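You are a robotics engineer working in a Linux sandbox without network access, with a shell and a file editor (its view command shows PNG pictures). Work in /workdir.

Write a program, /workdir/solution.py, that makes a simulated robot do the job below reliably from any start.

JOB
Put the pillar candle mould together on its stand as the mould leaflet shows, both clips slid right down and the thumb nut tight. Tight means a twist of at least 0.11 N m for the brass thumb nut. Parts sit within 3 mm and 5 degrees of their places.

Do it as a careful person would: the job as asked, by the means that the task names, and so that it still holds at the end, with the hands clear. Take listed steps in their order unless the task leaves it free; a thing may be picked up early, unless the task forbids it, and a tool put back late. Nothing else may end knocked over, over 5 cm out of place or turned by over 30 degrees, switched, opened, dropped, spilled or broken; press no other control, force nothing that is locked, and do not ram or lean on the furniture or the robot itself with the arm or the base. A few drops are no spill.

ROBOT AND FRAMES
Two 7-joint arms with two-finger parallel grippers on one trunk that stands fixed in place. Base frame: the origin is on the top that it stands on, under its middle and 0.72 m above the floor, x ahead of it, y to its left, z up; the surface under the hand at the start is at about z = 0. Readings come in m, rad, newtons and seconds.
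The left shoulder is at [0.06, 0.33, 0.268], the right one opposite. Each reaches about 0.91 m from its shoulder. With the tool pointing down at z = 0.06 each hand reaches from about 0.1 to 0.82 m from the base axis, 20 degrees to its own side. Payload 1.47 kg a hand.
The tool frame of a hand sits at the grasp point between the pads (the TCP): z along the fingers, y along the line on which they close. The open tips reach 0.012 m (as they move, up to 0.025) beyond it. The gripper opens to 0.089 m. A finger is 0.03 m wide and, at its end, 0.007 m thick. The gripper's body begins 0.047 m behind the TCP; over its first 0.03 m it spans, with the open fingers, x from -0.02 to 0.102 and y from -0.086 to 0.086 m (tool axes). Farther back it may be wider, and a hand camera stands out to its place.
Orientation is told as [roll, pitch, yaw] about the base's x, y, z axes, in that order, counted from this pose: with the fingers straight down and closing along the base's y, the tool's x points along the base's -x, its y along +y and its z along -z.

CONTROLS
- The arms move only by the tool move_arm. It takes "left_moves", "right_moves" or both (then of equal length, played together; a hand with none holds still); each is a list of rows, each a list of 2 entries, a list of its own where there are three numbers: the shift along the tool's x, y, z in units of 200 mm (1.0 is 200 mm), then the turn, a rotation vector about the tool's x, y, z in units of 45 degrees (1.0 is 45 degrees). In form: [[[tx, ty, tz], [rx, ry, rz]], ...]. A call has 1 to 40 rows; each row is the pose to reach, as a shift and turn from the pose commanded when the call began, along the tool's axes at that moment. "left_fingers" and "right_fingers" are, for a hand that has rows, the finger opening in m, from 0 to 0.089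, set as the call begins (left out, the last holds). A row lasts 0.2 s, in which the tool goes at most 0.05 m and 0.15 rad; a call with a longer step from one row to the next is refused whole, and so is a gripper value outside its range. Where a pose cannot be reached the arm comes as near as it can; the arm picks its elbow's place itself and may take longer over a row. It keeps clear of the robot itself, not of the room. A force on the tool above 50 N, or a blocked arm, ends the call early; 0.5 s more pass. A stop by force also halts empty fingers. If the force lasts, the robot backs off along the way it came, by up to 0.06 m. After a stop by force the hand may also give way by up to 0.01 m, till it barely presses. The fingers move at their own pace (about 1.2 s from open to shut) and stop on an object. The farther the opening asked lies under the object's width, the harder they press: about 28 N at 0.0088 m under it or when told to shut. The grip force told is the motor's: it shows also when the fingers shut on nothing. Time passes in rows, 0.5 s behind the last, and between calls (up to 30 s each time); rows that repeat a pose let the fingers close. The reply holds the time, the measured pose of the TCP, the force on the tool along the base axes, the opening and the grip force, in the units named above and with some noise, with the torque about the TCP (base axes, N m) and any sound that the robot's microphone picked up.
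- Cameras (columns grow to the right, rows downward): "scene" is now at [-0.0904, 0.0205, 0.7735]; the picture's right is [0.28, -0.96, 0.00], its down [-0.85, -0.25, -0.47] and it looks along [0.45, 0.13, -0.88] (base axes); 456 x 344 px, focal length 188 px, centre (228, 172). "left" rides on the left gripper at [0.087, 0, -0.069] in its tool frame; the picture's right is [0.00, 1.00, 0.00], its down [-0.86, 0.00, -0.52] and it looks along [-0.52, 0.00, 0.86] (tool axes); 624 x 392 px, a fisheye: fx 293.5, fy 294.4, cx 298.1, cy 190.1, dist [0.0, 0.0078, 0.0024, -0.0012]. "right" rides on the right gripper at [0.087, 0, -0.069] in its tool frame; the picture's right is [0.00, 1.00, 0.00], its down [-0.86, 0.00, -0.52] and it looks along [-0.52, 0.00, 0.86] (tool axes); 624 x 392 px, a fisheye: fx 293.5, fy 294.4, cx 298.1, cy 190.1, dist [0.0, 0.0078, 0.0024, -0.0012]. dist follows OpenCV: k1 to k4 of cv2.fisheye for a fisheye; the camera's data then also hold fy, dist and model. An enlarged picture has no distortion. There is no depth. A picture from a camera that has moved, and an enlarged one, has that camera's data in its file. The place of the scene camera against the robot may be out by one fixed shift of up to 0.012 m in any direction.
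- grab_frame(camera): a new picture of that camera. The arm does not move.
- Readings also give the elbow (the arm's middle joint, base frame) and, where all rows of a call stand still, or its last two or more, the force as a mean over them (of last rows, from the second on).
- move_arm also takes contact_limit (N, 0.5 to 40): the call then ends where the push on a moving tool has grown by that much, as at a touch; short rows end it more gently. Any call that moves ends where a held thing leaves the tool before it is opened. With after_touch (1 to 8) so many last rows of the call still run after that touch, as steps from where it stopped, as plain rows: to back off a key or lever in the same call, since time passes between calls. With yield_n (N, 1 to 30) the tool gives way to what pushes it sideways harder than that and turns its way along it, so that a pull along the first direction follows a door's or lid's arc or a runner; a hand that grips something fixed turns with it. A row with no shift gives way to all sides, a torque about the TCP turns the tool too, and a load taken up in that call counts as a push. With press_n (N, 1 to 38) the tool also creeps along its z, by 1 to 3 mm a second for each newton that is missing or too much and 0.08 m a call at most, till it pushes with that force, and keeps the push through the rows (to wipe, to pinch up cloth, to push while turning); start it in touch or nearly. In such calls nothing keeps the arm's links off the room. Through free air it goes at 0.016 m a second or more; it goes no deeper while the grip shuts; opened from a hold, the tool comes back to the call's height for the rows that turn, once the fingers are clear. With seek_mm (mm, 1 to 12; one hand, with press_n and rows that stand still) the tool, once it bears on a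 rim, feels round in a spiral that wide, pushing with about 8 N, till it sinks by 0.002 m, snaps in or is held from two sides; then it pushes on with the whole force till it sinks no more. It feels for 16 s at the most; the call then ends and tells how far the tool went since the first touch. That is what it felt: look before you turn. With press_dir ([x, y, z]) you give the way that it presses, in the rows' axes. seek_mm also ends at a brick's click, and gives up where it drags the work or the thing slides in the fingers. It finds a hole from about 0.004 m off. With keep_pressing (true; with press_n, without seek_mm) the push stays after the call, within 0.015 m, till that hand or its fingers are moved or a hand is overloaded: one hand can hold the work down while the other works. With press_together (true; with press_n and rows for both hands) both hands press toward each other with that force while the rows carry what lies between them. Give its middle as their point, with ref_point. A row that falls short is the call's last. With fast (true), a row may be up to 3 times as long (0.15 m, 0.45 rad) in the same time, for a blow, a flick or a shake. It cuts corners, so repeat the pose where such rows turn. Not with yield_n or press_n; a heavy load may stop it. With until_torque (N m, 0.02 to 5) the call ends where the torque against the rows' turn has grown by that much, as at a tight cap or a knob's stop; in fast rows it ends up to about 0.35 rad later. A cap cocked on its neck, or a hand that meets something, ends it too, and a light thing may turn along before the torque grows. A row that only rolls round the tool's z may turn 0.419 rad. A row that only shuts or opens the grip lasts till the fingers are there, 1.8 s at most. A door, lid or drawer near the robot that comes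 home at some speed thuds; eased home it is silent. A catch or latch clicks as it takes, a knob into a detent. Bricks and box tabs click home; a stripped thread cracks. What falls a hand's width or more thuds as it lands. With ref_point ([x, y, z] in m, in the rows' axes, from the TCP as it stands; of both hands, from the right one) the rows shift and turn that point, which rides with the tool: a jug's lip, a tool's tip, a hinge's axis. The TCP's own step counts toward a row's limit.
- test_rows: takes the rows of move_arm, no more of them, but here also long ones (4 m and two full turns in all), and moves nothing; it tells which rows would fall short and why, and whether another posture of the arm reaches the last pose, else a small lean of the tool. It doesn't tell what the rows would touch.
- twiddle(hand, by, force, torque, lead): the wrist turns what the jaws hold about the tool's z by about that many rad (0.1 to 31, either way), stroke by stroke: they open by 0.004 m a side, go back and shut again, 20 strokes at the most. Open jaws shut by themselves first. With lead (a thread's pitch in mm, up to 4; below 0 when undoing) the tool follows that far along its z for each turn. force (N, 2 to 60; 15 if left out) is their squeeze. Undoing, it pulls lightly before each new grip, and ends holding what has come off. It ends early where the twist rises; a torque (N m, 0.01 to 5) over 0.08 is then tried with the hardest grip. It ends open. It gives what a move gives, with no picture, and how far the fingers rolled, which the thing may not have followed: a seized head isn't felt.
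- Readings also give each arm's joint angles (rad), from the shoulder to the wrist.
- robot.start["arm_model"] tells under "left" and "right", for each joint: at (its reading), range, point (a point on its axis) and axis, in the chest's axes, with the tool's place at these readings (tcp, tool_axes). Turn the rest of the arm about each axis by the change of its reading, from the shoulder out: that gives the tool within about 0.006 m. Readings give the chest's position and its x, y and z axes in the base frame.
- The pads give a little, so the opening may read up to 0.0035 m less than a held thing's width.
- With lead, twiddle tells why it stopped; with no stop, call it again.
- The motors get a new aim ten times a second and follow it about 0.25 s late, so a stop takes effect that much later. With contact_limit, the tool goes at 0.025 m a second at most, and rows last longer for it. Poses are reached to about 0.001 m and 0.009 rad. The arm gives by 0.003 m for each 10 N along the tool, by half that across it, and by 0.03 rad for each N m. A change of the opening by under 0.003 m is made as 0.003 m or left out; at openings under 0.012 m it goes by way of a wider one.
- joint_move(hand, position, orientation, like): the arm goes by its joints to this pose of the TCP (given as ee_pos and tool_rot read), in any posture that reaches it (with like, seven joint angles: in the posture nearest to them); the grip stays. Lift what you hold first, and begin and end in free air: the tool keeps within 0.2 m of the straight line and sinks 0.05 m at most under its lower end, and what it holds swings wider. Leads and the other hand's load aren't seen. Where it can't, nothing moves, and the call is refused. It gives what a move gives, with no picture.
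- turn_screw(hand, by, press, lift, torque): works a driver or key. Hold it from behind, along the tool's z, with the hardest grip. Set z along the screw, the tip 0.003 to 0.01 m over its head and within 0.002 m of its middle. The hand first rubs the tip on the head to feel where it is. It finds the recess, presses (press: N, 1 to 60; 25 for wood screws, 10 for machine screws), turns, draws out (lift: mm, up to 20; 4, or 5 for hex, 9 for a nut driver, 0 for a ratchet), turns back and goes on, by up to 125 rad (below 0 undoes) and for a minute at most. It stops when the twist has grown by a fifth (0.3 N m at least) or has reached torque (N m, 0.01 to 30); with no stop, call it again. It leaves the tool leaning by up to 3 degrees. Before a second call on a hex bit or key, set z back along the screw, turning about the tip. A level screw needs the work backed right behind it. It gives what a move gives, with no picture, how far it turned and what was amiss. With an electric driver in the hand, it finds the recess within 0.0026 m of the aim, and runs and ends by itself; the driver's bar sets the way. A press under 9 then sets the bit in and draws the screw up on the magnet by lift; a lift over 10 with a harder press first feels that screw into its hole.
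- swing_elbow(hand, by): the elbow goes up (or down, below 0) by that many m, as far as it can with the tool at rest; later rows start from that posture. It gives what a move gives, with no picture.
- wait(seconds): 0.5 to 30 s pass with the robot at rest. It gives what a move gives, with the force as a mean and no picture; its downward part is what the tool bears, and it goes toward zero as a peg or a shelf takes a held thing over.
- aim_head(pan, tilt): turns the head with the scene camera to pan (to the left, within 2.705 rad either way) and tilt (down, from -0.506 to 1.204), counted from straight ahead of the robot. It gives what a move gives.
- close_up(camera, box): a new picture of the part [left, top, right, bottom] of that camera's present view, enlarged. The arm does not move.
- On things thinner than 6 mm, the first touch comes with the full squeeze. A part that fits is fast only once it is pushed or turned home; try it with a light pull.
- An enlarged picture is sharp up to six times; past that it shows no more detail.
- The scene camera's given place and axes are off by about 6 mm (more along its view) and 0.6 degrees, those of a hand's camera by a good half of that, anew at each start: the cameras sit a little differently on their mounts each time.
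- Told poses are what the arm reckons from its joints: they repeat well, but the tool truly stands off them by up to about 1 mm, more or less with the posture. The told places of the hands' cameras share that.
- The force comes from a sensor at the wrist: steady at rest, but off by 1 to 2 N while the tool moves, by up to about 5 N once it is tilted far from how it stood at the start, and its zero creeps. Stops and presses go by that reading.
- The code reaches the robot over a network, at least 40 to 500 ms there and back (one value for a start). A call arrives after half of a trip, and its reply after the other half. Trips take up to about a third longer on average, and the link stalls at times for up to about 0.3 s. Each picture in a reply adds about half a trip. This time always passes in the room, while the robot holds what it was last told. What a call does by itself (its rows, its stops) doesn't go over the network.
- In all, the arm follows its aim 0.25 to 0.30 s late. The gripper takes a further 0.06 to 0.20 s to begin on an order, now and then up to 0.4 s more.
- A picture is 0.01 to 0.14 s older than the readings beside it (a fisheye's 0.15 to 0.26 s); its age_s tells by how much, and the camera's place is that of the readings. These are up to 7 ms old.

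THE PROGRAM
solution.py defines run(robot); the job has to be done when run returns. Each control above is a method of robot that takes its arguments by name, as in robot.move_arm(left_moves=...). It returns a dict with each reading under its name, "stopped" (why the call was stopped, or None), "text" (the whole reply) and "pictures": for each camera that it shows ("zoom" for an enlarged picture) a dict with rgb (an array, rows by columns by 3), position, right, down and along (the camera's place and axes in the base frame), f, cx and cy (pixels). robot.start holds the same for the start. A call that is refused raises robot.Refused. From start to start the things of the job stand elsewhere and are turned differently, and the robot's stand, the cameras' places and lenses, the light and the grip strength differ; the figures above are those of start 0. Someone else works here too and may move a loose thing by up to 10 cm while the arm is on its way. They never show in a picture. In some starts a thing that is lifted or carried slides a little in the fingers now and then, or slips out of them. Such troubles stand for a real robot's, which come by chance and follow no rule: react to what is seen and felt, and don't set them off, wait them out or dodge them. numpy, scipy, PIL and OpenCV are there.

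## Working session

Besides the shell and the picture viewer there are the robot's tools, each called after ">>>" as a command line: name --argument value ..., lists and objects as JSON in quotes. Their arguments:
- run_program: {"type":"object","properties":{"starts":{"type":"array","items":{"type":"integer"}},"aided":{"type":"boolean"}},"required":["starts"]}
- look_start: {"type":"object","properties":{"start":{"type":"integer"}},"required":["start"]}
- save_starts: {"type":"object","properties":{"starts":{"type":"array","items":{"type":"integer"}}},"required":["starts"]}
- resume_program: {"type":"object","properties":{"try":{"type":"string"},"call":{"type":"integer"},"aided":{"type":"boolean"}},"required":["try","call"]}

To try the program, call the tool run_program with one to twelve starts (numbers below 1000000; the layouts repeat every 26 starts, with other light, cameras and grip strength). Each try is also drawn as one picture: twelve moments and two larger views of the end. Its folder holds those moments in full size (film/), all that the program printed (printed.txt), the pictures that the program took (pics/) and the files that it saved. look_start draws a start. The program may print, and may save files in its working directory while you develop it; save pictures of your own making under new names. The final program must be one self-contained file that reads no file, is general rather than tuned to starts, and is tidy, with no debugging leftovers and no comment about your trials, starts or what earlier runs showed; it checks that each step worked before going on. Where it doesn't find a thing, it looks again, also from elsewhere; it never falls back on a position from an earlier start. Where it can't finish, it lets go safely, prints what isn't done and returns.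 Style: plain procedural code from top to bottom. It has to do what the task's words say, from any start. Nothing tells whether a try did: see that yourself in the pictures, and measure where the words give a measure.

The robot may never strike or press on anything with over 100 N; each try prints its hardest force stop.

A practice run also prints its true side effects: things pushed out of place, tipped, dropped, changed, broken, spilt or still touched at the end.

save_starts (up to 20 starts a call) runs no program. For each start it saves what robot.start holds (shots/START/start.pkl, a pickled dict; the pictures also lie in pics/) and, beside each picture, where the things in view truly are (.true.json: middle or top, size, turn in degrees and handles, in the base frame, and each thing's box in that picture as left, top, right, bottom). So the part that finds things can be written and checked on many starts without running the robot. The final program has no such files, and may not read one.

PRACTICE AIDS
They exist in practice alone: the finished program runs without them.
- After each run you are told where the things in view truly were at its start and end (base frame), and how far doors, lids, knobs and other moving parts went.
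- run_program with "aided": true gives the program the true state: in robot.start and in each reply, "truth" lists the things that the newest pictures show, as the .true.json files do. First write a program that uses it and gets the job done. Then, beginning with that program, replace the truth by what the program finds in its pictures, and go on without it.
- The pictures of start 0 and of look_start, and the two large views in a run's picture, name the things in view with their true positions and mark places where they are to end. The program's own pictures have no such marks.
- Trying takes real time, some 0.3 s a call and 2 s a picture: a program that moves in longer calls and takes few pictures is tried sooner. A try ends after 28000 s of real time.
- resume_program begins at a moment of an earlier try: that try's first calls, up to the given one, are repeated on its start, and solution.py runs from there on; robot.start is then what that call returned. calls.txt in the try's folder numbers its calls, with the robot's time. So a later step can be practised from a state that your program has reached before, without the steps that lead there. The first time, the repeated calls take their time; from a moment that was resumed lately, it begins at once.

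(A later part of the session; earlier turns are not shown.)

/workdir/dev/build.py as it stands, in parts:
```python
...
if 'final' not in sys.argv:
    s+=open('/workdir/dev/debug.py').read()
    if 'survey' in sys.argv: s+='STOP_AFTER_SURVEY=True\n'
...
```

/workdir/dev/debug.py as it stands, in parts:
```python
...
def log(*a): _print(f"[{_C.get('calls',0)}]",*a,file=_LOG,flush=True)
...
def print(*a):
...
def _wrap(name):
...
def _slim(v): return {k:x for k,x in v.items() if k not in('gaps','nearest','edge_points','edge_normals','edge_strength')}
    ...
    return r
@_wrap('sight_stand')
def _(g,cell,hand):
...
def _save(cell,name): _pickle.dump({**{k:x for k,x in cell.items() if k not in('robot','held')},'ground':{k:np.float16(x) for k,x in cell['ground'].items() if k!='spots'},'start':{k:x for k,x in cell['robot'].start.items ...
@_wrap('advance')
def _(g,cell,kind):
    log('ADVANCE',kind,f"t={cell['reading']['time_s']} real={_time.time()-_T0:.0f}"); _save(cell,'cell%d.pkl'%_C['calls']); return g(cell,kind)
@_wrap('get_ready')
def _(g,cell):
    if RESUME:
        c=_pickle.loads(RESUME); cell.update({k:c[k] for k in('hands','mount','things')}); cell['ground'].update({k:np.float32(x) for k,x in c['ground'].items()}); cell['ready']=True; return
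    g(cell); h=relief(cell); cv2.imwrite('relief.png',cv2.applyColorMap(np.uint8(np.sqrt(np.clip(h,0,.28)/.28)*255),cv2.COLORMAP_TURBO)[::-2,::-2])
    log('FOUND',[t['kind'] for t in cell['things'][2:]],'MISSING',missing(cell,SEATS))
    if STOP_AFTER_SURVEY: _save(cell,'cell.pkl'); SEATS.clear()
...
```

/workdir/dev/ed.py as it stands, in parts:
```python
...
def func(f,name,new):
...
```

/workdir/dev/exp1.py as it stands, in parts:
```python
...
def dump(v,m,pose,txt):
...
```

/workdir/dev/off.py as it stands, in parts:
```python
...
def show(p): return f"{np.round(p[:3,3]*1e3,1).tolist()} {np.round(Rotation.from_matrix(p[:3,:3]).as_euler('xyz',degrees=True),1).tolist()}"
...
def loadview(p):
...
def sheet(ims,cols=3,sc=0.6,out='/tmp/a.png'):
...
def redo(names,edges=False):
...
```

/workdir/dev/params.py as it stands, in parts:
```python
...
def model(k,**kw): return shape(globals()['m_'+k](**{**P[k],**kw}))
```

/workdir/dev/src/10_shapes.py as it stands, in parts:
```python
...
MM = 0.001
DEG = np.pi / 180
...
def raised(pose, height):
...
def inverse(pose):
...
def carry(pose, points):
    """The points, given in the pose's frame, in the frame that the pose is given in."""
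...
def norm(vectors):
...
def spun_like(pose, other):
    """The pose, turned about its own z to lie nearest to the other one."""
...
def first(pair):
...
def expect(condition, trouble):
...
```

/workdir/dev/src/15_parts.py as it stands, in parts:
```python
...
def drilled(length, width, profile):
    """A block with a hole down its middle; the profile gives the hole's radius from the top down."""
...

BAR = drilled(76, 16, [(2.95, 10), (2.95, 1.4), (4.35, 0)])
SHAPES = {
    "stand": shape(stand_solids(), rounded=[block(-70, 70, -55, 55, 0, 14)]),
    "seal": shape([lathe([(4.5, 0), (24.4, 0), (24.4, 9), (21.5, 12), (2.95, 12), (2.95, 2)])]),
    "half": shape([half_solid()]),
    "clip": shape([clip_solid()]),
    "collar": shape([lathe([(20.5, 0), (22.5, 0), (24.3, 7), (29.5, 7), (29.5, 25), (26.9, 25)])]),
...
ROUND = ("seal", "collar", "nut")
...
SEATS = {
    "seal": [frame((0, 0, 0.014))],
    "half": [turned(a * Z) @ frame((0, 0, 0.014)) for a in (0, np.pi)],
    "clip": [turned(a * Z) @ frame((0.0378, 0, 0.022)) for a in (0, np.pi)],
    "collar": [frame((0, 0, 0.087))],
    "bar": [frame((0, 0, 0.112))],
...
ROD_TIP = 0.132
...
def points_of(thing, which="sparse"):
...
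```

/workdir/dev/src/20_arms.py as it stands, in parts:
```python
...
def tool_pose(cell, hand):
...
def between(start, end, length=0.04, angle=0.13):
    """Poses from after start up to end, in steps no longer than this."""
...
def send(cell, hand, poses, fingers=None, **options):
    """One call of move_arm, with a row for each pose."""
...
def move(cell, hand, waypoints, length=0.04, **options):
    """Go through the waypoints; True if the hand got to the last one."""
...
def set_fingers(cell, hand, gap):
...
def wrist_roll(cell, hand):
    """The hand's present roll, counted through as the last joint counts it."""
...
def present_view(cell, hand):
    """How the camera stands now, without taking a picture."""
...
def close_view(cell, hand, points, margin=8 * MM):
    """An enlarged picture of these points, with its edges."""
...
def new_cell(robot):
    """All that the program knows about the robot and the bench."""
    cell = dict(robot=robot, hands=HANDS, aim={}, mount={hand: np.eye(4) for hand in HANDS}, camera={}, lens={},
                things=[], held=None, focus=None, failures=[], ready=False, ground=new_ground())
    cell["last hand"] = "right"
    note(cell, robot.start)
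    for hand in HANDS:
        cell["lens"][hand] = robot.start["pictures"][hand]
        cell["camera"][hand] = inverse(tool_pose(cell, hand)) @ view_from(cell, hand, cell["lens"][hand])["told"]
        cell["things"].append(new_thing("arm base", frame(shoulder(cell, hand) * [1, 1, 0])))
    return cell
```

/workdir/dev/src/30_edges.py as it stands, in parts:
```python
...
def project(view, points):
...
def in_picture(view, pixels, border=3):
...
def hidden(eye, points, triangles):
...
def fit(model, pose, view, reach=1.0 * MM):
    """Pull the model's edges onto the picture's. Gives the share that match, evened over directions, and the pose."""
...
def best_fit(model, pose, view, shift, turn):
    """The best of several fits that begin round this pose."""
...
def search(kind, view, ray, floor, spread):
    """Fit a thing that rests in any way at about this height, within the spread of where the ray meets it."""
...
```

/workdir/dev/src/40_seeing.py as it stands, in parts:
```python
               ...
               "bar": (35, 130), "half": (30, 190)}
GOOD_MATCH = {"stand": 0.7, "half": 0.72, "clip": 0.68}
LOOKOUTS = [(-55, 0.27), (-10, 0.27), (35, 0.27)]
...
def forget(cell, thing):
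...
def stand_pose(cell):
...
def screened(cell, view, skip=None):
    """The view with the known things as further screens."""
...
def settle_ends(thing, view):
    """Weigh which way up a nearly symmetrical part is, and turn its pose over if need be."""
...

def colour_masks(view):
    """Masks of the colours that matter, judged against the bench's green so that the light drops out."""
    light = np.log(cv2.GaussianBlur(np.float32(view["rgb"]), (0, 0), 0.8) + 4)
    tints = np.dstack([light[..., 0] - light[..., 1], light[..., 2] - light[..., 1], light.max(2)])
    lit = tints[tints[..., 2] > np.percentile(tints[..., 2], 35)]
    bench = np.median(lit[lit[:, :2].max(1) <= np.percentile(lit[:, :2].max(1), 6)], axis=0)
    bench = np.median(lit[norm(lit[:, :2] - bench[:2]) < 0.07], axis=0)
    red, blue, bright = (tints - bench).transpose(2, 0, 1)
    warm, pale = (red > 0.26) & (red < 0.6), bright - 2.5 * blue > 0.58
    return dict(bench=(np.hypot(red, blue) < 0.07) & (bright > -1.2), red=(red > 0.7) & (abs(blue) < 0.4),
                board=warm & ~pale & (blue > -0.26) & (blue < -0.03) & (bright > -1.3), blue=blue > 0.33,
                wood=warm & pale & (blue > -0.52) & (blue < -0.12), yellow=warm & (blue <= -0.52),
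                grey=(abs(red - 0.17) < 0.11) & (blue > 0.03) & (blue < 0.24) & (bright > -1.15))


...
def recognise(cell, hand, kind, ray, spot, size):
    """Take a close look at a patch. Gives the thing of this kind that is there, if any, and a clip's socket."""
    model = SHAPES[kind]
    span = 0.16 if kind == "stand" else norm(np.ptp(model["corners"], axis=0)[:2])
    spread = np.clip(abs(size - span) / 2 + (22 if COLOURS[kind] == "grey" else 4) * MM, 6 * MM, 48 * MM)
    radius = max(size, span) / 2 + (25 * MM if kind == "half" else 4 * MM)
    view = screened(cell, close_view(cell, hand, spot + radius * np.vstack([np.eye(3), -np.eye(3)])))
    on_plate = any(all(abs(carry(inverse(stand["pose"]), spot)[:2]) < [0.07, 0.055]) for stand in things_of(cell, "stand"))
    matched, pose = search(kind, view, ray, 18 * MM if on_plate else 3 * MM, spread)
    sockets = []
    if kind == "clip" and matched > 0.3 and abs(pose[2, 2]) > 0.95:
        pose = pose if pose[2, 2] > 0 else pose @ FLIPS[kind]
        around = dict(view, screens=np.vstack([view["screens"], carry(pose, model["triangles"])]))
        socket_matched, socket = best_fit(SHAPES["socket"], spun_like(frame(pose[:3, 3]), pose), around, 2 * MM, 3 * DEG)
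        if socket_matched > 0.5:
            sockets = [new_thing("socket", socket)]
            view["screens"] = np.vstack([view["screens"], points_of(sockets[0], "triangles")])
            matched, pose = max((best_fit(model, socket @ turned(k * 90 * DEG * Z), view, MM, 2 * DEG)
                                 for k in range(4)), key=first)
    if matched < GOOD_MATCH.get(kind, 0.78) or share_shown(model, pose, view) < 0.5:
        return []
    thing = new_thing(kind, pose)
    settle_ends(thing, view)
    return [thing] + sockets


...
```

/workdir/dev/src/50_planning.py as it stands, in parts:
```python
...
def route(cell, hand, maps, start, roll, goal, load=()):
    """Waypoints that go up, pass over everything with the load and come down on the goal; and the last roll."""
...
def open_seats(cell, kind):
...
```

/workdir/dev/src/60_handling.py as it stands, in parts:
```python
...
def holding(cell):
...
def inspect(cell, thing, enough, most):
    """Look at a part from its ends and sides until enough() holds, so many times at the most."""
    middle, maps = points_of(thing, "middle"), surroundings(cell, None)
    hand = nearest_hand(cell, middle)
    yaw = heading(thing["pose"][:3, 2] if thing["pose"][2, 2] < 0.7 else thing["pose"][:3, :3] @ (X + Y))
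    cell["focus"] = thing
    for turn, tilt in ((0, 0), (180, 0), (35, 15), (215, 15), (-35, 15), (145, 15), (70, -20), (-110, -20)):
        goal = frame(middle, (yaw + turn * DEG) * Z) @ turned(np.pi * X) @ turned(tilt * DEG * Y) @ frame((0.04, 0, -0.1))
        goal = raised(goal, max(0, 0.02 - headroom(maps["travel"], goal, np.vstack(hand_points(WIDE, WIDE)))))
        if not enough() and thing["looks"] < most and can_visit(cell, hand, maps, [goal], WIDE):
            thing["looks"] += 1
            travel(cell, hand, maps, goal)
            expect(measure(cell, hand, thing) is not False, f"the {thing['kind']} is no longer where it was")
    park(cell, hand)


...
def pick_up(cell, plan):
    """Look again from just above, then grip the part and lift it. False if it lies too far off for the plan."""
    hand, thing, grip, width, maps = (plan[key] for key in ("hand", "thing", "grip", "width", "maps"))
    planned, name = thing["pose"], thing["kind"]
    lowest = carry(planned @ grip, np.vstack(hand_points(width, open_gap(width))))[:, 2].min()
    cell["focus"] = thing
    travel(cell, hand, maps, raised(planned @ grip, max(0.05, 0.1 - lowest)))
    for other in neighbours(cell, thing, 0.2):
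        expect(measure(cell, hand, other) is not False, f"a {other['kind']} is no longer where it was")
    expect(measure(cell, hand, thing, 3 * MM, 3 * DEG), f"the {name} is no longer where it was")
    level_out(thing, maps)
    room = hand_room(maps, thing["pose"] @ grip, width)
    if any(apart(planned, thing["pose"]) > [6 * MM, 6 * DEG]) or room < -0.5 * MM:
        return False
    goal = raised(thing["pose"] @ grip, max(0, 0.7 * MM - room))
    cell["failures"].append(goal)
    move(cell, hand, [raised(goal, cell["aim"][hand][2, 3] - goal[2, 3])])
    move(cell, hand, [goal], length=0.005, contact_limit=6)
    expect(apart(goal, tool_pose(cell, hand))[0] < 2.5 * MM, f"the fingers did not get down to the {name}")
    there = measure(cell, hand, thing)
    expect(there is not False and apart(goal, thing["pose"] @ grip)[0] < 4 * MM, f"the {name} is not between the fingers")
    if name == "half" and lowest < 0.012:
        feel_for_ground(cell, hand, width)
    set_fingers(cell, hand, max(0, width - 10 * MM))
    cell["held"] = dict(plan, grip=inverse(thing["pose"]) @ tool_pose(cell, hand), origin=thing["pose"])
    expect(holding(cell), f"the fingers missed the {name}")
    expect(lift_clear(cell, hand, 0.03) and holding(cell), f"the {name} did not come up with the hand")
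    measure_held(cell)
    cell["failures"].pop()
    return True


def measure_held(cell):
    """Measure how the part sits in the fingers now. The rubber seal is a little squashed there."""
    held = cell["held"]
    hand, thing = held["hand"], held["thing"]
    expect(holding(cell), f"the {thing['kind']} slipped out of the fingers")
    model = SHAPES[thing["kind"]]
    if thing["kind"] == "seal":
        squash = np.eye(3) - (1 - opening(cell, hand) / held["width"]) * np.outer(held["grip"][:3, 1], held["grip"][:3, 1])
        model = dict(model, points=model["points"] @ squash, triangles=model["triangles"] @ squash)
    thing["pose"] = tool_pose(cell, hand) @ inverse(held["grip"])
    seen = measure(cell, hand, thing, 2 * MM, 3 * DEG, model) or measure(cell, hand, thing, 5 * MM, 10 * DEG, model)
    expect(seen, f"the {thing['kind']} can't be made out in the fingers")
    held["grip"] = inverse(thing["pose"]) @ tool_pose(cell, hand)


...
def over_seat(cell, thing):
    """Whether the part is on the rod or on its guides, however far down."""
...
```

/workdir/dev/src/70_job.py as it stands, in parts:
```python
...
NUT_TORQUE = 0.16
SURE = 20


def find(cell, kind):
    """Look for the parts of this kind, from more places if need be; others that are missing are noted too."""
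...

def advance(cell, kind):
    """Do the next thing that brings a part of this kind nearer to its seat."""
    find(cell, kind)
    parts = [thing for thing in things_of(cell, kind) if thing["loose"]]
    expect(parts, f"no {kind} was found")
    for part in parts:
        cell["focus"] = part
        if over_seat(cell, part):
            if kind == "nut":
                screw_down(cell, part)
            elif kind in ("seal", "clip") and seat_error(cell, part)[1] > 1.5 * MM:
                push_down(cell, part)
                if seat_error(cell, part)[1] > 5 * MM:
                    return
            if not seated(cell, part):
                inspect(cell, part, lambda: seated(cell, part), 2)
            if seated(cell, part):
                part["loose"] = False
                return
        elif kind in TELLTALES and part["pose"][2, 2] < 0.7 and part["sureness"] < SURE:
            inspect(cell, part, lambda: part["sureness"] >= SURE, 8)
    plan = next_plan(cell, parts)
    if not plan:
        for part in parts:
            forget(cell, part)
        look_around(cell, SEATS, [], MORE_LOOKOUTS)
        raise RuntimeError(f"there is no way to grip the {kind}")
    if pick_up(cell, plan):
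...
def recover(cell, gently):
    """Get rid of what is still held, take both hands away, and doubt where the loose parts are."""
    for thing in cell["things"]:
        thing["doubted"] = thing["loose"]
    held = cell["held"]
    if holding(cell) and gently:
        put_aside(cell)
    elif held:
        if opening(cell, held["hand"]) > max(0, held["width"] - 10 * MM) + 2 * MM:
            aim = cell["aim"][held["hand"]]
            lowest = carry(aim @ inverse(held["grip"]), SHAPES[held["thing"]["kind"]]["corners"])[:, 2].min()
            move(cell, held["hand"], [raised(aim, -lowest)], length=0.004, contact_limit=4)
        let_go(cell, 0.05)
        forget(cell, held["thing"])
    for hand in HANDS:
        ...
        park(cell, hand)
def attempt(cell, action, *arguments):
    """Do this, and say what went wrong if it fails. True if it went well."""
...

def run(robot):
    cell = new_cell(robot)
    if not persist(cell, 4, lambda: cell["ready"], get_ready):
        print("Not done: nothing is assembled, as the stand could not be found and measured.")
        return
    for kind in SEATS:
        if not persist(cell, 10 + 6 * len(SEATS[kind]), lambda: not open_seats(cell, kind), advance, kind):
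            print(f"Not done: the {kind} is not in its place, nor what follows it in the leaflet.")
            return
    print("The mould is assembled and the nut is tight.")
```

```bash
cd /workdir && for d in runs/025* runs/026*; do echo -n "$(basename $d) "; grep -m1 -o "press_n': [0-9.]\{1,4\}" $d/log.txt | tr '\n' ' '; grep -c 'left the tool' $d/log.txt; done; python3 dev/tile.py /tmp/a.png 3 0.7 0 runs/026_start9/m013.jpg runs/026_start9/m014.jpg runs/026_start9/m015.jpg runs/026_start9/m016.jpg runs/026_start9/m017.jpg runs/026_start9/m019.jpg; head -5 runs/026_start9/calls.txt; ls runs/026_start9 | grep -v '^m[0-9]\|^cell'
```

```text
025_start1 press_n': 8.26 0
025_start15 press_n': 8.66 3
025_start17 press_n': 6.83 2
025_start2 press_n': 8.76 3
025_start21 press_n': 7.46 1
025_start22 press_n': 7.63 0
025_start3 press_n': 7.53 0
025_start7 press_n': 7.7 0
026_start13 press_n': 8.53 0
026_start15 press_n': 8.79 0
026_start18 press_n': 8.36 0
026_start19 press_n': 7.33 0
026_start20 press_n': 8.96 0
026_start23 press_n': 8.86 3
026_start4 press_n': 8.73 0
026_start6 press_n': 8.6 0
026_start8 press_n': 8.5 0
026_start9 press_n': 6.56 4
1 5.2 s move_arm
2 7.3 s move_arm
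3 14.0 s move_arm
4 14.2 s test_rows
5 17.7 s move_arm
calls.txt
film
film.png
log.txt
pics
printed.txt
relief.png
solution.py
```

View /tmp/a.png

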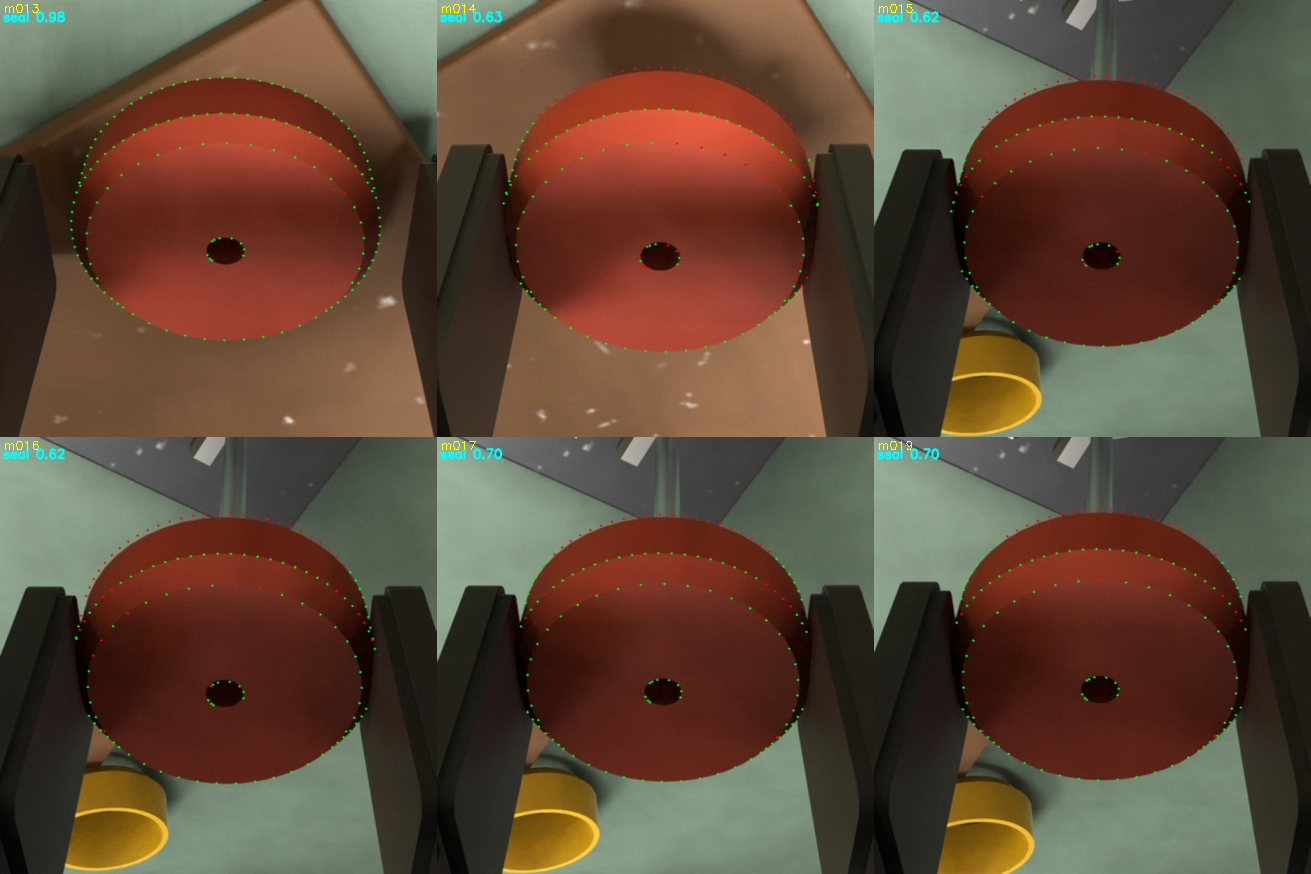

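```bash
cd /workdir && for d in runs/025* runs/026*; do echo -n "$(basename $d) "; grep -m2 -o "seal held [0-9.]* d=[0-9.]*mm" $d/log.txt | tr '\n' ' '; grep -m1 "press_n" $d/log.txt | grep -o "open [0-9.]*" | tr '\n' ' '; grep -c 'lower_into FALSE' $d/log.txt; done
cat > /tmp/t.py <<'E'
exec(open('/workdir/dev/off.py').read())
for n in ('m014','m015','m016'):
    v,k,p,a=loadview('026_start9/'+n+'.pkl')
    ax=inverse(p)[:3,:3]@v['pose'][:3,0]
    for s in (0,.01,.02,.03,.04,.05,.065):
        m=SHAPES['seal']; q=np.eye(3)-s*np.outer(ax,ax); m=dict(m,points=m['points']@q,triangles=m['triangles']@q)
        r=best_fit(m,p,v,2*MM,3*DEG); print(n,s,'%.2f'%r[0],show(r[1]))
E
python3 /tmp/t.py
```

```text
025_start1 seal held 0.95 d=0.2mm seal held 0.91 d=0.2mm open 0.0471 0
025_start15 seal held 0.94 d=0.6mm seal held 0.94 d=0.8mm open 0.0464 0
025_start17 seal held 0.76 d=2.8mm seal held 0.72 d=0.7mm open 0.046 1
025_start2 seal held 0.85 d=0.6mm seal held 0.88 d=0.6mm open 0.0469 1
025_start21 seal held 0.77 d=2.1mm seal held 0.74 d=0.6mm open 0.0459 1
025_start22 seal held 0.91 d=1.0mm seal held 0.77 d=0.3mm open 0.0464 0
025_start3 seal held 0.91 d=0.6mm seal held 0.92 d=0.3mm open 0.0473 0
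025_start7 seal held 0.94 d=0.7mm seal held 0.91 d=0.4mm open 0.0468 0
026_start13 seal held 0.85 d=2.0mm seal held 0.79 d=0.3mm open 0.0461 0
026_start15 seal held 0.97 d=0.5mm seal held 0.92 d=0.4mm open 0.0469 0
026_start18 seal held 0.89 d=0.9mm seal held 0.91 d=0.6mm open 0.0468 0
026_start19 seal held 0.90 d=1.3mm seal held 0.84 d=0.3mm open 0.0464 0
026_start20 seal held 0.87 d=0.9mm seal held 0.80 d=0.3mm open 0.0467 0
026_start23 seal held 0.84 d=1.3mm seal held 0.83 d=0.4mm open 0.0464 0
026_start4 seal held 0.91 d=1.0mm seal held 0.87 d=0.5mm open 0.0468 0
026_start6 seal held 0.84 d=1.6mm seal held 0.81 d=0.1mm open 0.0464 0
026_start8 seal held 0.74 d=2.8mm seal held 0.73 d=0.5mm open 0.0456 0
026_start9 seal held 0.63 d=5.5mm seal held 0.62 d=0.5mm open 0.0461 4
m014 0 0.71 [321.3, 188.8, 33.6] [0.6, 1.2, -5.5]
m014 0.01 0.81 [321.9, 188.4, 34.3] [0.5, 0.6, 2.8]
m014 0.02 0.87 [322.7, 187.9, 35.1] [0.1, 0.2, -2.2]
m014 0.03 0.92 [323.2, 187.5, 35.7] [0.1, -0.2, 2.1]
m014 0.04 0.86 [323.7, 187.2, 36.3] [0.0, -0.5, 1.9]
m014 0.05 0.78 [324.4, 186.7, 37.1] [-0.8, -0.7, -6.2]
m014 0.065 0.64 [325.8, 185.8, 38.6] [-1.4, -1.7, -6.1]
m015 0 0.73 [231.4, -34.8, 138.9] [2.2, 2.6, -27.7]
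m015 0.01 0.84 [231.8, -35.5, 139.5] [2.0, 2.1, -27.3]
m015 0.02 0.91 [232.2, -36.2, 140.2] [1.7, 1.7, -29.7]
m015 0.03 0.91 [232.5, -36.7, 140.8] [1.6, 1.4, -29.4]
m015 0.04 0.85 [232.8, -37.3, 141.3] [1.6, 1.0, -28.3]
m015 0.05 0.74 [233.2, -38.1, 142.1] [1.3, 0.5, -29.3]
m015 0.065 0.62 [234.1, -39.8, 143.7] [-0.2, -0.1, -36.5]
m016 0 0.73 [232.0, -34.0, 138.2] [2.6, 2.4, -28.9]
m016 0.01 0.84 [232.2, -34.5, 138.6] [2.3, 2.1, -27.6]
m016 0.02 0.90 [232.6, -35.2, 139.3] [2.1, 1.7, -30.2]
m016 0.03 0.91 [232.8, -35.7, 139.8] [2.0, 1.4, -30.1]
m016 0.04 0.84 [233.2, -36.3, 140.3] [1.8, 1.1, -29.8]
m016 0.05 0.74 [233.6, -37.1, 141.1] [1.1, 1.0, -35.4]
m016 0.065 0.63 [234.6, -38.8, 142.7] [1.6, -1.1, -24.5]
```

```bash
cd /workdir; cat > /tmp/t.py <<'E'
import glob,re
for f in sorted(glob.glob('/workdir/runs/02[2-9]*/log.txt')):
    T={int(l.split()[0]):float(l.split()[1]) for l in open(f.replace('log.txt','calls.txt')) if l[0].isdigit()}
    L=open(f).read().split('\n')
    for i,l in enumerate(L):
        if 'left the tool' in l:
            n=int(l[1:l.index(']')]); j=max(k for k in range(i) if '_plan' in L[k] and ' w ' in L[k])
            h=[int(x[1:x.index(']')]) for x in L[j:i] if ' held ' in x]
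            t0=T[h[0]-2] if h else T[n-1]
            nxt=next((x for x in L[i:] if re.search(r'search \w+ 0\.(7[2-9]|[89])',x)),'')
            print(f.split('/')[3],'%.1fs'%(T[n]-t0),'from',re.findall(r'\[[-\d., ]+\]',L[j])[1],'tcp',re.findall(r'\[[-\d., ]+\]',l)[1],'->',' '.join(nxt.split()[3:-1]))
E
python3 /tmp/t.py
```

```text
022_start1 7.2s from [259.1, -134.0, 8.4] tcp [283.1, 42.3, 200.3] -> clip 0.96 c=0.96 [251.6, 12.6, 14.5] [99.5, -1.2, 10.0]
025_start15 4.6s from [29.9, 785.3, -0.1] tcp [109.9, 776.4, 250.3] -> half 0.90 v=1.0 [73.7, 784.4, 27.7] [-89.3, 0.4, -111.1]
025_start15 14.0s from [64.3, 770.9, -0.4] tcp [394.4, 96.9, 210.0] -> half 0.79 v=1.0 [450.0, 145.6, 2.9] [90.9, 0.2, 110.2]
025_start15 3.7s from [486.0, 191.2, 0.1] tcp [460.8, 154.5, 180.8] -> half 0.90 v=1.0 [479.6, 191.5, 1.3] [-0.2, 0.2, 134.3]
025_start17 2.0s from [318.6, -48.5, 6.6] tcp [318.2, -48.9, 117.7] -> half 0.85 v=1.0 [320.9, -38.3, 7.8] [-0.1, 0.2, 170.7]
025_start17 1.9s from [181.9, -40.7, 7.8] tcp [182.0, -42.4, 116.8] -> half 0.91 v=1.0 [181.9, -40.4, 7.5] [-0.1, 0.1, -126.3]
025_start2 2.2s from [187.4, 210.1, 6.5] tcp [154.8, 185.3, 53.5] -> half 0.89 v=1.0 [124.9, 178.1, 2.8] [89.7, 4.8, 122.4]
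025_start2 1.0s from [193.9, 402.7, 0.2] tcp [192.0, 444.6, 23.9] -> half 0.75 v=0.6 [201.0, 397.4, 7.9] [91.1, 0.9, 179.0]
025_start2 5.5s from [456.8, 114.0, 0.9] tcp [427.3, 85.4, 132.0] -> half 0.82 v=1.0 [425.3, 121.3, 0.2] [90.1, -1.0, 16.1]
025_start21 1.8s from [331.9, 356.5, 0.4] tcp [365.6, 362.4, 52.7] -> half 0.76 v=1.0 [333.1, 356.3, -0.0] [90.4, -0.3, 100.4]
026_start23 5.0s from [236.6, 376.7, 7.3] tcp [309.7, 300.4, 167.2] -> half 0.81 v=1.0 [252.6, 232.1, 3.4] [90.1, -4.9, 155.9]
026_start23 6.8s from [486.7, 215.4, 0.3] tcp [298.7, -7.1, 231.5] -> half 0.74 v=1.0 [351.3, 17.2, -2.2] [89.6, 3.0, 115.9]
026_start23 4.1s from [351.9, 17.2, -2.5] tcp [402.5, 52.2, 132.2] -> half 0.76 v=1.0 [345.2, 35.9, 1.8] [90.9, 0.3, 105.3]
026_start9 5.9s from [237.9, 332.2, 6.4] tcp [306.3, 168.2, 188.7] -> half 0.75 v=1.0 [316.2, 220.5, 9.8] [97.2, 0.1, 85.8]
026_start9 2.1s from [316.5, 219.5, 8.9] tcp [356.9, 217.7, 53.0] -> half 0.76 v=1.0 [321.6, 226.2, 8.9] [96.1, 0.1, 88.3]
026_start9 4.3s from [483.3, 241.5, 0.1] tcp [464.3, 201.1, 182.9] -> half 0.80 v=1.0 [489.2, 235.4, 26.3] [-89.6, 0.3, 149.2]
026_start9 6.4s from [485.3, 216.0, 0.2] tcp [347.3, 31.0, 197.8] -> half 0.76 v=1.0 [452.3, 93.5, 0.0] [90.4, 0.9, 122.2]
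```

```bash
cd /workdir && for k in half clip seal collar bar nut stand; do echo -n "$k: "; cat runs/02[56]*/log.txt | grep -o "search $k [0-9.]*" | awk '{print int($3*100+0.5)}' | sort -n | tr '\n' ' '; echo; done; grep -H "search half 0\.\(6\|7[0-5]\)" runs/02[56]*/log.txt | sed -E 's/ +/ /g; s/runs.//; s/.log.txt//' | cut -c1-120
```

```text
half: 22 22 23 24 24 27 27 29 31 34 35 36 36 37 38 40 41 41 41 41 42 43 43 44 45 46 46 46 46 46 46 46 48 50 50 50 51 51 52 53 60 71 71 71 71 72 72 72 73 74 75 75 75 76 76 76 76 76 76 76 77 77 77 79 79 80 80 81 82 82 82 84 85 85 85 85 86 87 87 87 88 88 88 88 89 89 89 89 89 89 89 90 90 90 90 90 90 90 90 91 91 91 91 92 92 92 92 93 94 
clip: 58 63 66 70 72 73 73 73 74 74 75 75 76 77 77 77 78 78 79 79 79 80 80 81 82 82 82 82 82 83 83 83 84 85 85 88 
seal: 75 94 95 96 96 97 97 97 97 97 98 98 98 98 98 98 98 98 99 99 99 100 
collar: 92 93 96 96 96 97 97 97 97 98 98 98 98 98 98 98 98 98 98 
bar: 40 42 48 72 78 85 86 87 88 88 89 89 90 90 90 93 95 95 97 97 98 98 98 99 
nut: 81 83 84 85 85 85 88 88 88 89 89 90 90 90 90 91 91 91 
stand: 17 18 79 86 87 87 87 87 88 88 90 91 91 91 92 92 92 92 93 93 
025_start15:[134] m027 search half 0.71 v=1.0 [181.8, 398.5, 2.2] [90.2, -0.2, -126.7] 1.4s
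025_start15:[135] m028 search half 0.72 v=1.0 [181.6, 398.7, 1.8] [90.1, -0.0, -126.7] 1.8s
025_start2:[41] m006 search half 0.60 v=1.0 [130.7, 147.9, 31.2] [-86.9, -8.7, -54.0] 3.6s
025_start2:[171] m041 search half 0.75 v=0.6 [201.0, 397.4, 7.9] [91.1, 0.9, 179.0] 1.5s
025_start21:[55] m010 search half 0.75 v=1.0 [331.9, 355.2, 0.1] [90.3, -0.4, 100.2] 2.8s
025_start22:[52] m009 search half 0.72 v=1.0 [306.0, 230.1, -0.6] [90.4, -0.6, 99.1] 1.9s
026_start15:[182] m040 search half 0.72 v=1.0 [180.9, 398.3, 1.8] [90.1, -0.1, -126.7] 2.3s
026_start15:[183] m041 search half 0.71 v=1.0 [181.1, 398.0, 2.1] [90.1, -0.2, -126.7] 2.1s
026_start15:[188] m043 search half 0.71 v=1.0 [181.0, 400.6, -0.4] [90.9, -1.3, -126.5] 2.1s
026_start15:[189] m044 search half 0.71 v=1.0 [180.9, 400.5, -0.2] [91.0, -1.4, -126.4] 5.6s
026_start23:[210] m049 search half 0.74 v=1.0 [351.3, 17.2, -2.2] [89.6, 3.0, 115.9] 1.7s
026_start9:[52] m008 search half 0.73 v=1.0 [409.6, 357.0, 29.4] [-89.7, 0.1, 144.2] 5.8s
026_start9:[156] m028 search half 0.75 v=1.0 [316.2, 220.5, 9.8] [97.2, 0.1, 85.8] 2.7s
```

```bash
cd /workdir && grep -H "search clip 0\.\(5\|6\)\|search seal 0.75\|search bar 0.7" runs/02[56]*/log.txt | sed -E 's/ +/ /g; s/runs.//; s/.log.txt//' | cut -c1-120; cat > /tmp/t.py <<'E'
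exec(open('/workdir/dev/off.py').read())
sheet(redo(['026_15/m041','025_22/m009','026_9/m008','026_23/m049'],True),2,0.9)
E
python3 /tmp/t.py
```

```text
025_start15:[37] m003 search clip 0.58 v=1.0 [312.9, -264.6, 6.9] [1.0, -8.2, -79.0] 3.1s
025_start17:[28] m006 search bar 0.78 v=1.0 [295.2, 78.0, 46.8] [106.8, 0.4, 0.0] 2.3s
025_start7:[24] m005 search bar 0.72 v=1.0 [248.1, 133.8, 22.3] [113.3, 2.2, 0.9] 1.3s
026_start18:[37] m003 search clip 0.66 v=0.7 [312.4, -305.5, 13.3] [1.9, -8.7, -87.0] 5.1s
026_start18:[52] m008 search seal 0.75 v=1.0 [357.6, 164.2, 6.6] [0.0, -0.1, -3.6] 3.9s
026_start6:[35] m003 search clip 0.63 v=1.0 [306.7, -249.7, 9.4] [1.6, -9.9, -80.6] 3.1s
026_15/m041 half 0.71 [181.1, 398.0, 2.1] [90.1, -0.2, -126.7] spread 30 1.2s
025_22/m009 half 0.72 [306.0, 230.1, -0.6] [90.4, -0.6, 99.1] spread 34 1.9s
026_9/m008 half 0.73 [409.6, 357.0, 29.4] [-89.7, 0.1, 144.2] spread 34 1.9s
026_23/m049 half 0.74 [351.3, 17.2, -2.2] [89.6, 3.0, 115.9] spread 35 1.7s
```

View /tmp/a.png

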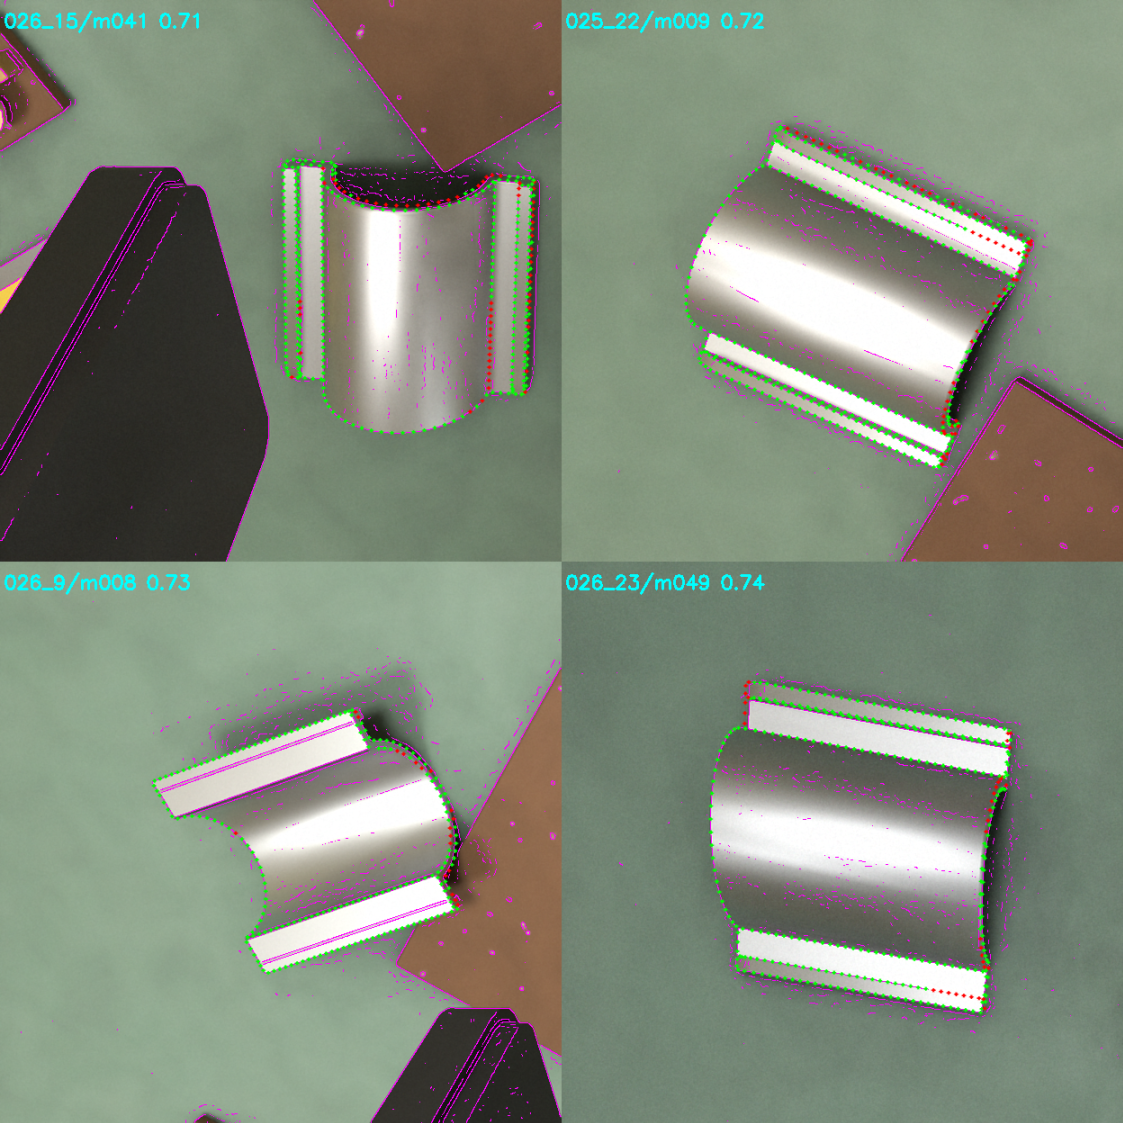

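```bash
cd /workdir && for k in half clip seal collar bar nut; do echo -n "$k: "; cat runs/02[56]*/log.txt | grep -E "^\S+ +m[0-9]+ $k " | grep -oE "[01]\.[0-9]+ d=" | awk '{v=int($1*100+0.5); if(v<74) print v}' | sort -n | tr '\n' ' '; echo; done; python3 dev/tile.py /tmp/a.png 2 0.7 0 runs/025_start17/m006.jpg runs/025_start7/m005.jpg
```

```text
half: 8 13 15 18 19 68 69 69 70 70 70 70 70 71 71 71 72 73 
clip: 72 
seal: 8 12 62 62 63 69 70 70 72 73 
collar: 8 17 
bar: 72 
nut: 
```

View /tmp/a.png

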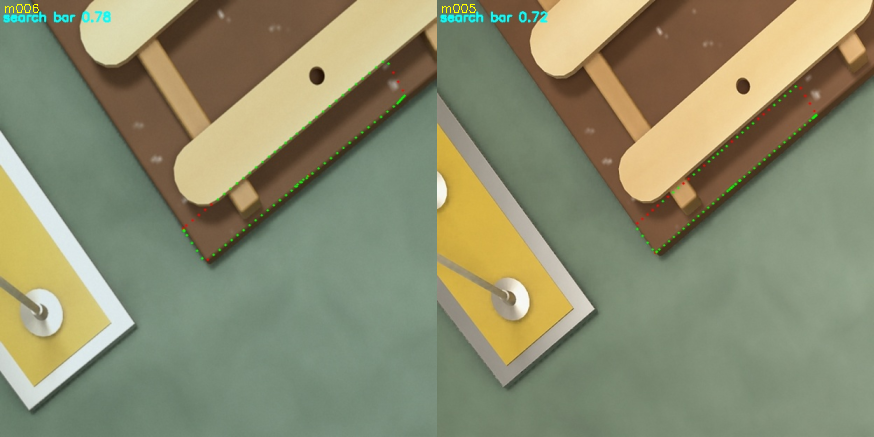

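```bash
cd /workdir && cat > /tmp/e.py <<'E'
import sys; sys.path.insert(0,'/workdir/dev'); from ed import *
sub('40','GOOD_MATCH = {"stand": 0.7, "half": 0.72, "clip": 0.68}','GOOD_MATCH = {"stand": 0.7, "seal": 0.72, "half": 0.64, "clip": 0.66, "collar": 0.74, "bar": 0.8, "nut": 0.74}')
sub('40','GOOD_MATCH.get(kind, 0.78)','GOOD_MATCH[kind]')
func('40','measure','''
def measure(cell, hand, thing, shift=2 * MM, turn=2 * DEG, forms=None):
    """Correct a thing's pose from a close picture. True if it is there, False if not, None if out of sight.

    A soft thing comes with the forms that it may have taken, the likeliest first.
    """
    model, *others = forms or [SHAPES[thing["kind"]]]
    wide, points = screened(cell, present_view(cell, hand), thing), points_of(thing, "points")
    seen = in_picture(wide, project(wide, points)) & ~hidden(wide["pose"][:3, 3], points, wide["screens"])
    if seen.mean() < (0.5 if thing["loose"] and thing is not cell["focus"] else 0.12):
        return None
    view = screened(cell, close_view(cell, hand, points[seen]), thing)
    found = best_fit(model, thing["pose"], view, shift, turn)
    matched, pose = max([found] + [fit(form, found[1], view) for form in others], key=first)
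    if matched < 0.6 or (not cell["held"] and norm(carry(pose, model["middle"]) - points_of(thing, "middle")) > 0.015):
        return False
    thing["pose"] = spun_like(pose, thing["pose"]) if thing["kind"] in ROUND else pose
    thing["doubted"] = False
    if not cell["held"] and thing["loose"]:
        settle_ends(thing, view)
    return True
''')
sub('40','''            there = measure(cell, hand, thing)
            thing["doubted"] = there is None
            if there is False:
                forget(cell, thing)
''','''            if measure(cell, hand, thing) is False:
                forget(cell, thing)
''')
func('60','measure_held','''
def measure_held(cell):
    """Measure how the part sits in the fingers now. The rubber seal is a little squashed there."""
    held = cell["held"]
    hand, thing, kind, forms = held["hand"], held["thing"], held["thing"]["kind"], None
    expect(holding(cell), f"the {kind} slipped out of the fingers")
    if kind == "seal":
        forms = [squashed(SHAPES[kind], held["grip"][:3, 1], share) for share in np.r_[0.03, 0:0.07:0.004]]
    thing["pose"] = tool_pose(cell, hand) @ inverse(held["grip"])
    seen = measure(cell, hand, thing, 2 * MM, 3 * DEG, forms) or measure(cell, hand, thing, 5 * MM, 10 * DEG, forms)
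    expect(seen, f"the {kind} can't be made out in the fingers")
    held["grip"] = inverse(thing["pose"]) @ tool_pose(cell, hand)
''')
sub('15','''BAR = drilled(''','''def squashed(model, axis, share):
    squash = np.eye(3) - share * np.outer(axis, axis)
    return dict(model, points=model["points"] @ squash, triangles=model["triangles"] @ squash)


BAR = drilled(''')
sub('60','''            expect(measure(cell, hand, thing) is not False, f"the {thing['kind']} is no longer where it was")
''','''            confirm(cell, hand, thing)
''')
sub('60','''        expect(measure(cell, hand, other) is not False, f"a {other['kind']} is no longer where it was")
    expect(measure(cell, hand, thing, 3 * MM, 3 * DEG), f"the {name} is no longer where it was")
''','''        expect(measure(cell, hand, other) is not False, f"a {other['kind']} is no longer where it was")
    expect(confirm(cell, hand, thing), f"the {name} is out of sight")
''')
sub('40','''def colour_masks(view):''','''def confirm(cell, hand, thing):
    """Measure a thing, which is forgotten if it has gone. True if it was in sight."""
    there = measure(cell, hand, thing, 3 * MM, 3 * DEG)
    if there is False:
        forget(cell, thing)
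        raise RuntimeError(f"the {thing['kind']} is no longer where it was")
    return there


def colour_masks(view):''')
sub('70','''def advance(cell, kind):
    """Do the next thing that brings a part of this kind nearer to its seat."""
    find(cell, kind)
''','''def next_kind(cell):
    return next((kind for kind in SEATS if open_seats(cell, kind)), None)


def advance(cell):
    """Do the next thing that brings the leaflet's next part nearer to its seat."""
    kind = next_kind(cell)
    for thing in cell["things"]:
        if thing["doubted"] and over_seat(cell, thing):
            inspect(cell, thing, lambda: not thing["doubted"], thing["looks"] + 3)
    find(cell, kind)
''')
sub('70','''                part["loose"] = False
                return
''','''                part["loose"], cell["last fitted"] = False, part
                return
''')
sub('70','''    """Get rid of what is still held, take both hands away, and doubt where the loose parts are."""
    for thing in cell["things"]:
        thing["doubted"] = thing["loose"]
''','''    """Get rid of what is still held, take both hands away, and doubt the places of all that may have moved."""
    for thing in cell["things"]:
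        knockable = thing is cell["last fitted"] and thing["kind"] in ("half", "collar", "bar")
        thing["doubted"] = thing["loose"] = thing["loose"] or (knockable and bool(cell["held"]))
''')
func('70','persist','''
def persist(cell, action, done):
    """Repeat the action until done() holds, tidying up after each setback. Too many in a row end it."""
    setbacks = 0
    for _ in range(MOST_STEPS):
        if done() or setbacks == MOST_SETBACKS:
            break
        setbacks = 0 if attempt(cell, action) else setbacks + 1
        if setbacks and not attempt(cell, recover, True):
            attempt(cell, recover, False)
    return done()
''')
func('70','run','''
def run(robot):
    cell = new_cell(robot)
    if not persist(cell, get_ready, lambda: cell["ready"]):
        print("Not done: nothing is assembled, as the stand could not be found and measured.")
    elif not persist(cell, advance, lambda: not next_kind(cell)):
        print(f"Not done: the {next_kind(cell)} is not in its place, nor what follows it in the leaflet.")
    else:
        print("The mould is assembled and the nut is tight.")
''')
sub('70','SURE = 20\n','SURE = 20\nMOST_STEPS, MOST_SETBACKS = 100, 8\n')
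sub('20','''    cell["last hand"] = "right"
''','''    cell.update({"last hand": "right", "last fitted": None})
''')
E
python3 /tmp/e.py && python3 - <<'E'
s=open('/workdir/dev/debug.py').read()
s=s.replace('''def _(g,cell,kind):
    log('ADVANCE',kind,f"t={cell['reading']['time_s']} real={_time.time()-_T0:.0f}"); _save(cell,'cell%d.pkl'%_C['calls']); return g(cell,kind)''','''def _(g,cell):
    log('ADVANCE',next_kind(cell),f"t={cell['reading']['time_s']} real={_time.time()-_T0:.0f}"); _save(cell,'cell%d.pkl'%_C['calls']); return g(cell)''')
s=s.replace("""@_wrap('sight_stand')""","""@_wrap('wide_view')
def _(g,cell,hand):
    v=g(cell,hand); _pickle.dump((_slim(v),[dict(t) for t in cell['things']]),open('w%d.pkl'%_C['calls'],'wb')); return v
@_wrap('sight_stand')""")
open('/workdir/dev/debug.py','w').write(s)
E
cat > dev/x_drop.py <<'E'

# stress test: let parts fall on the way to the stand
DROPS={'half':[0,2]}; STOP_AT='clip'; RANGE=(0.0,0.09); MAX_SETBACKS=5
_cnt={}
@_wrap('fit_on')
def _(g,cell,plan):
    kind,hand=plan['thing']['kind'],plan['hand']; n=_cnt[kind]=_cnt.get(kind,-1)+1
    rng=np.random.default_rng(int(cell['lens']['left']['rgb'].sum())+n+len(kind))
    if n in DROPS.get(kind,[]):
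        held=cell['held']; height=(inverse(stand_pose(cell))@plan['goal'])[2,3]; hover=(0.094 if kind=='clip' else ROD_TIP)+0.012-height
        goal=raised(plan['goal']@held['grip'],hover); load=[carry(inverse(held['grip']),SHAPES[kind]['corners'])]
        w=route(cell,hand,plan['maps'],cell['aim'][hand],wrist_roll(cell,hand),goal,load)[0]
        P=[p for a,b in zip([cell['aim'][hand]]+w[:-1],w) for p in between(a,b,0.012)]; d=rng.uniform(*RANGE)
        k=next(i for i,p in enumerate(P) if norm((p-goal)[:2,3])<=d)
        move(cell,hand,P[:k+1][::-2][::-1],0.025); set_fingers(cell,hand,held['width']+6*MM); send(cell,hand,[cell['aim'][hand]]*4); set_fingers(cell,hand,max(0,held['width']-10*MM))
        log('PRINT TEST DROP',kind,round(d*1e3)); raise RuntimeError('test drop')
    return g(cell,plan)
@_wrap('advance')
def _(g,cell):
    if next_kind(cell)==STOP_AT: log('PRINT TEST OK'); raise KeyboardInterrupt
    return g(cell)
E
python3 dev/build.py extra=dev/x_drop.py && grep -n "def find" -A8 dev/src/70_job.py
```

```text
8:def find(cell, kind):
9-    """Look for the parts of this kind, from more places if need be; others that are missing are noted too."""
10-    for places in (LOOKOUTS, MORE_LOOKOUTS):
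11-        look_around(cell, [kind] if kind == "stand" else SEATS, [kind], places)
12-        for thing in cell["things"]:
13-            thing["doubted"] = False
14-
15-
16-def get_ready(cell):
```

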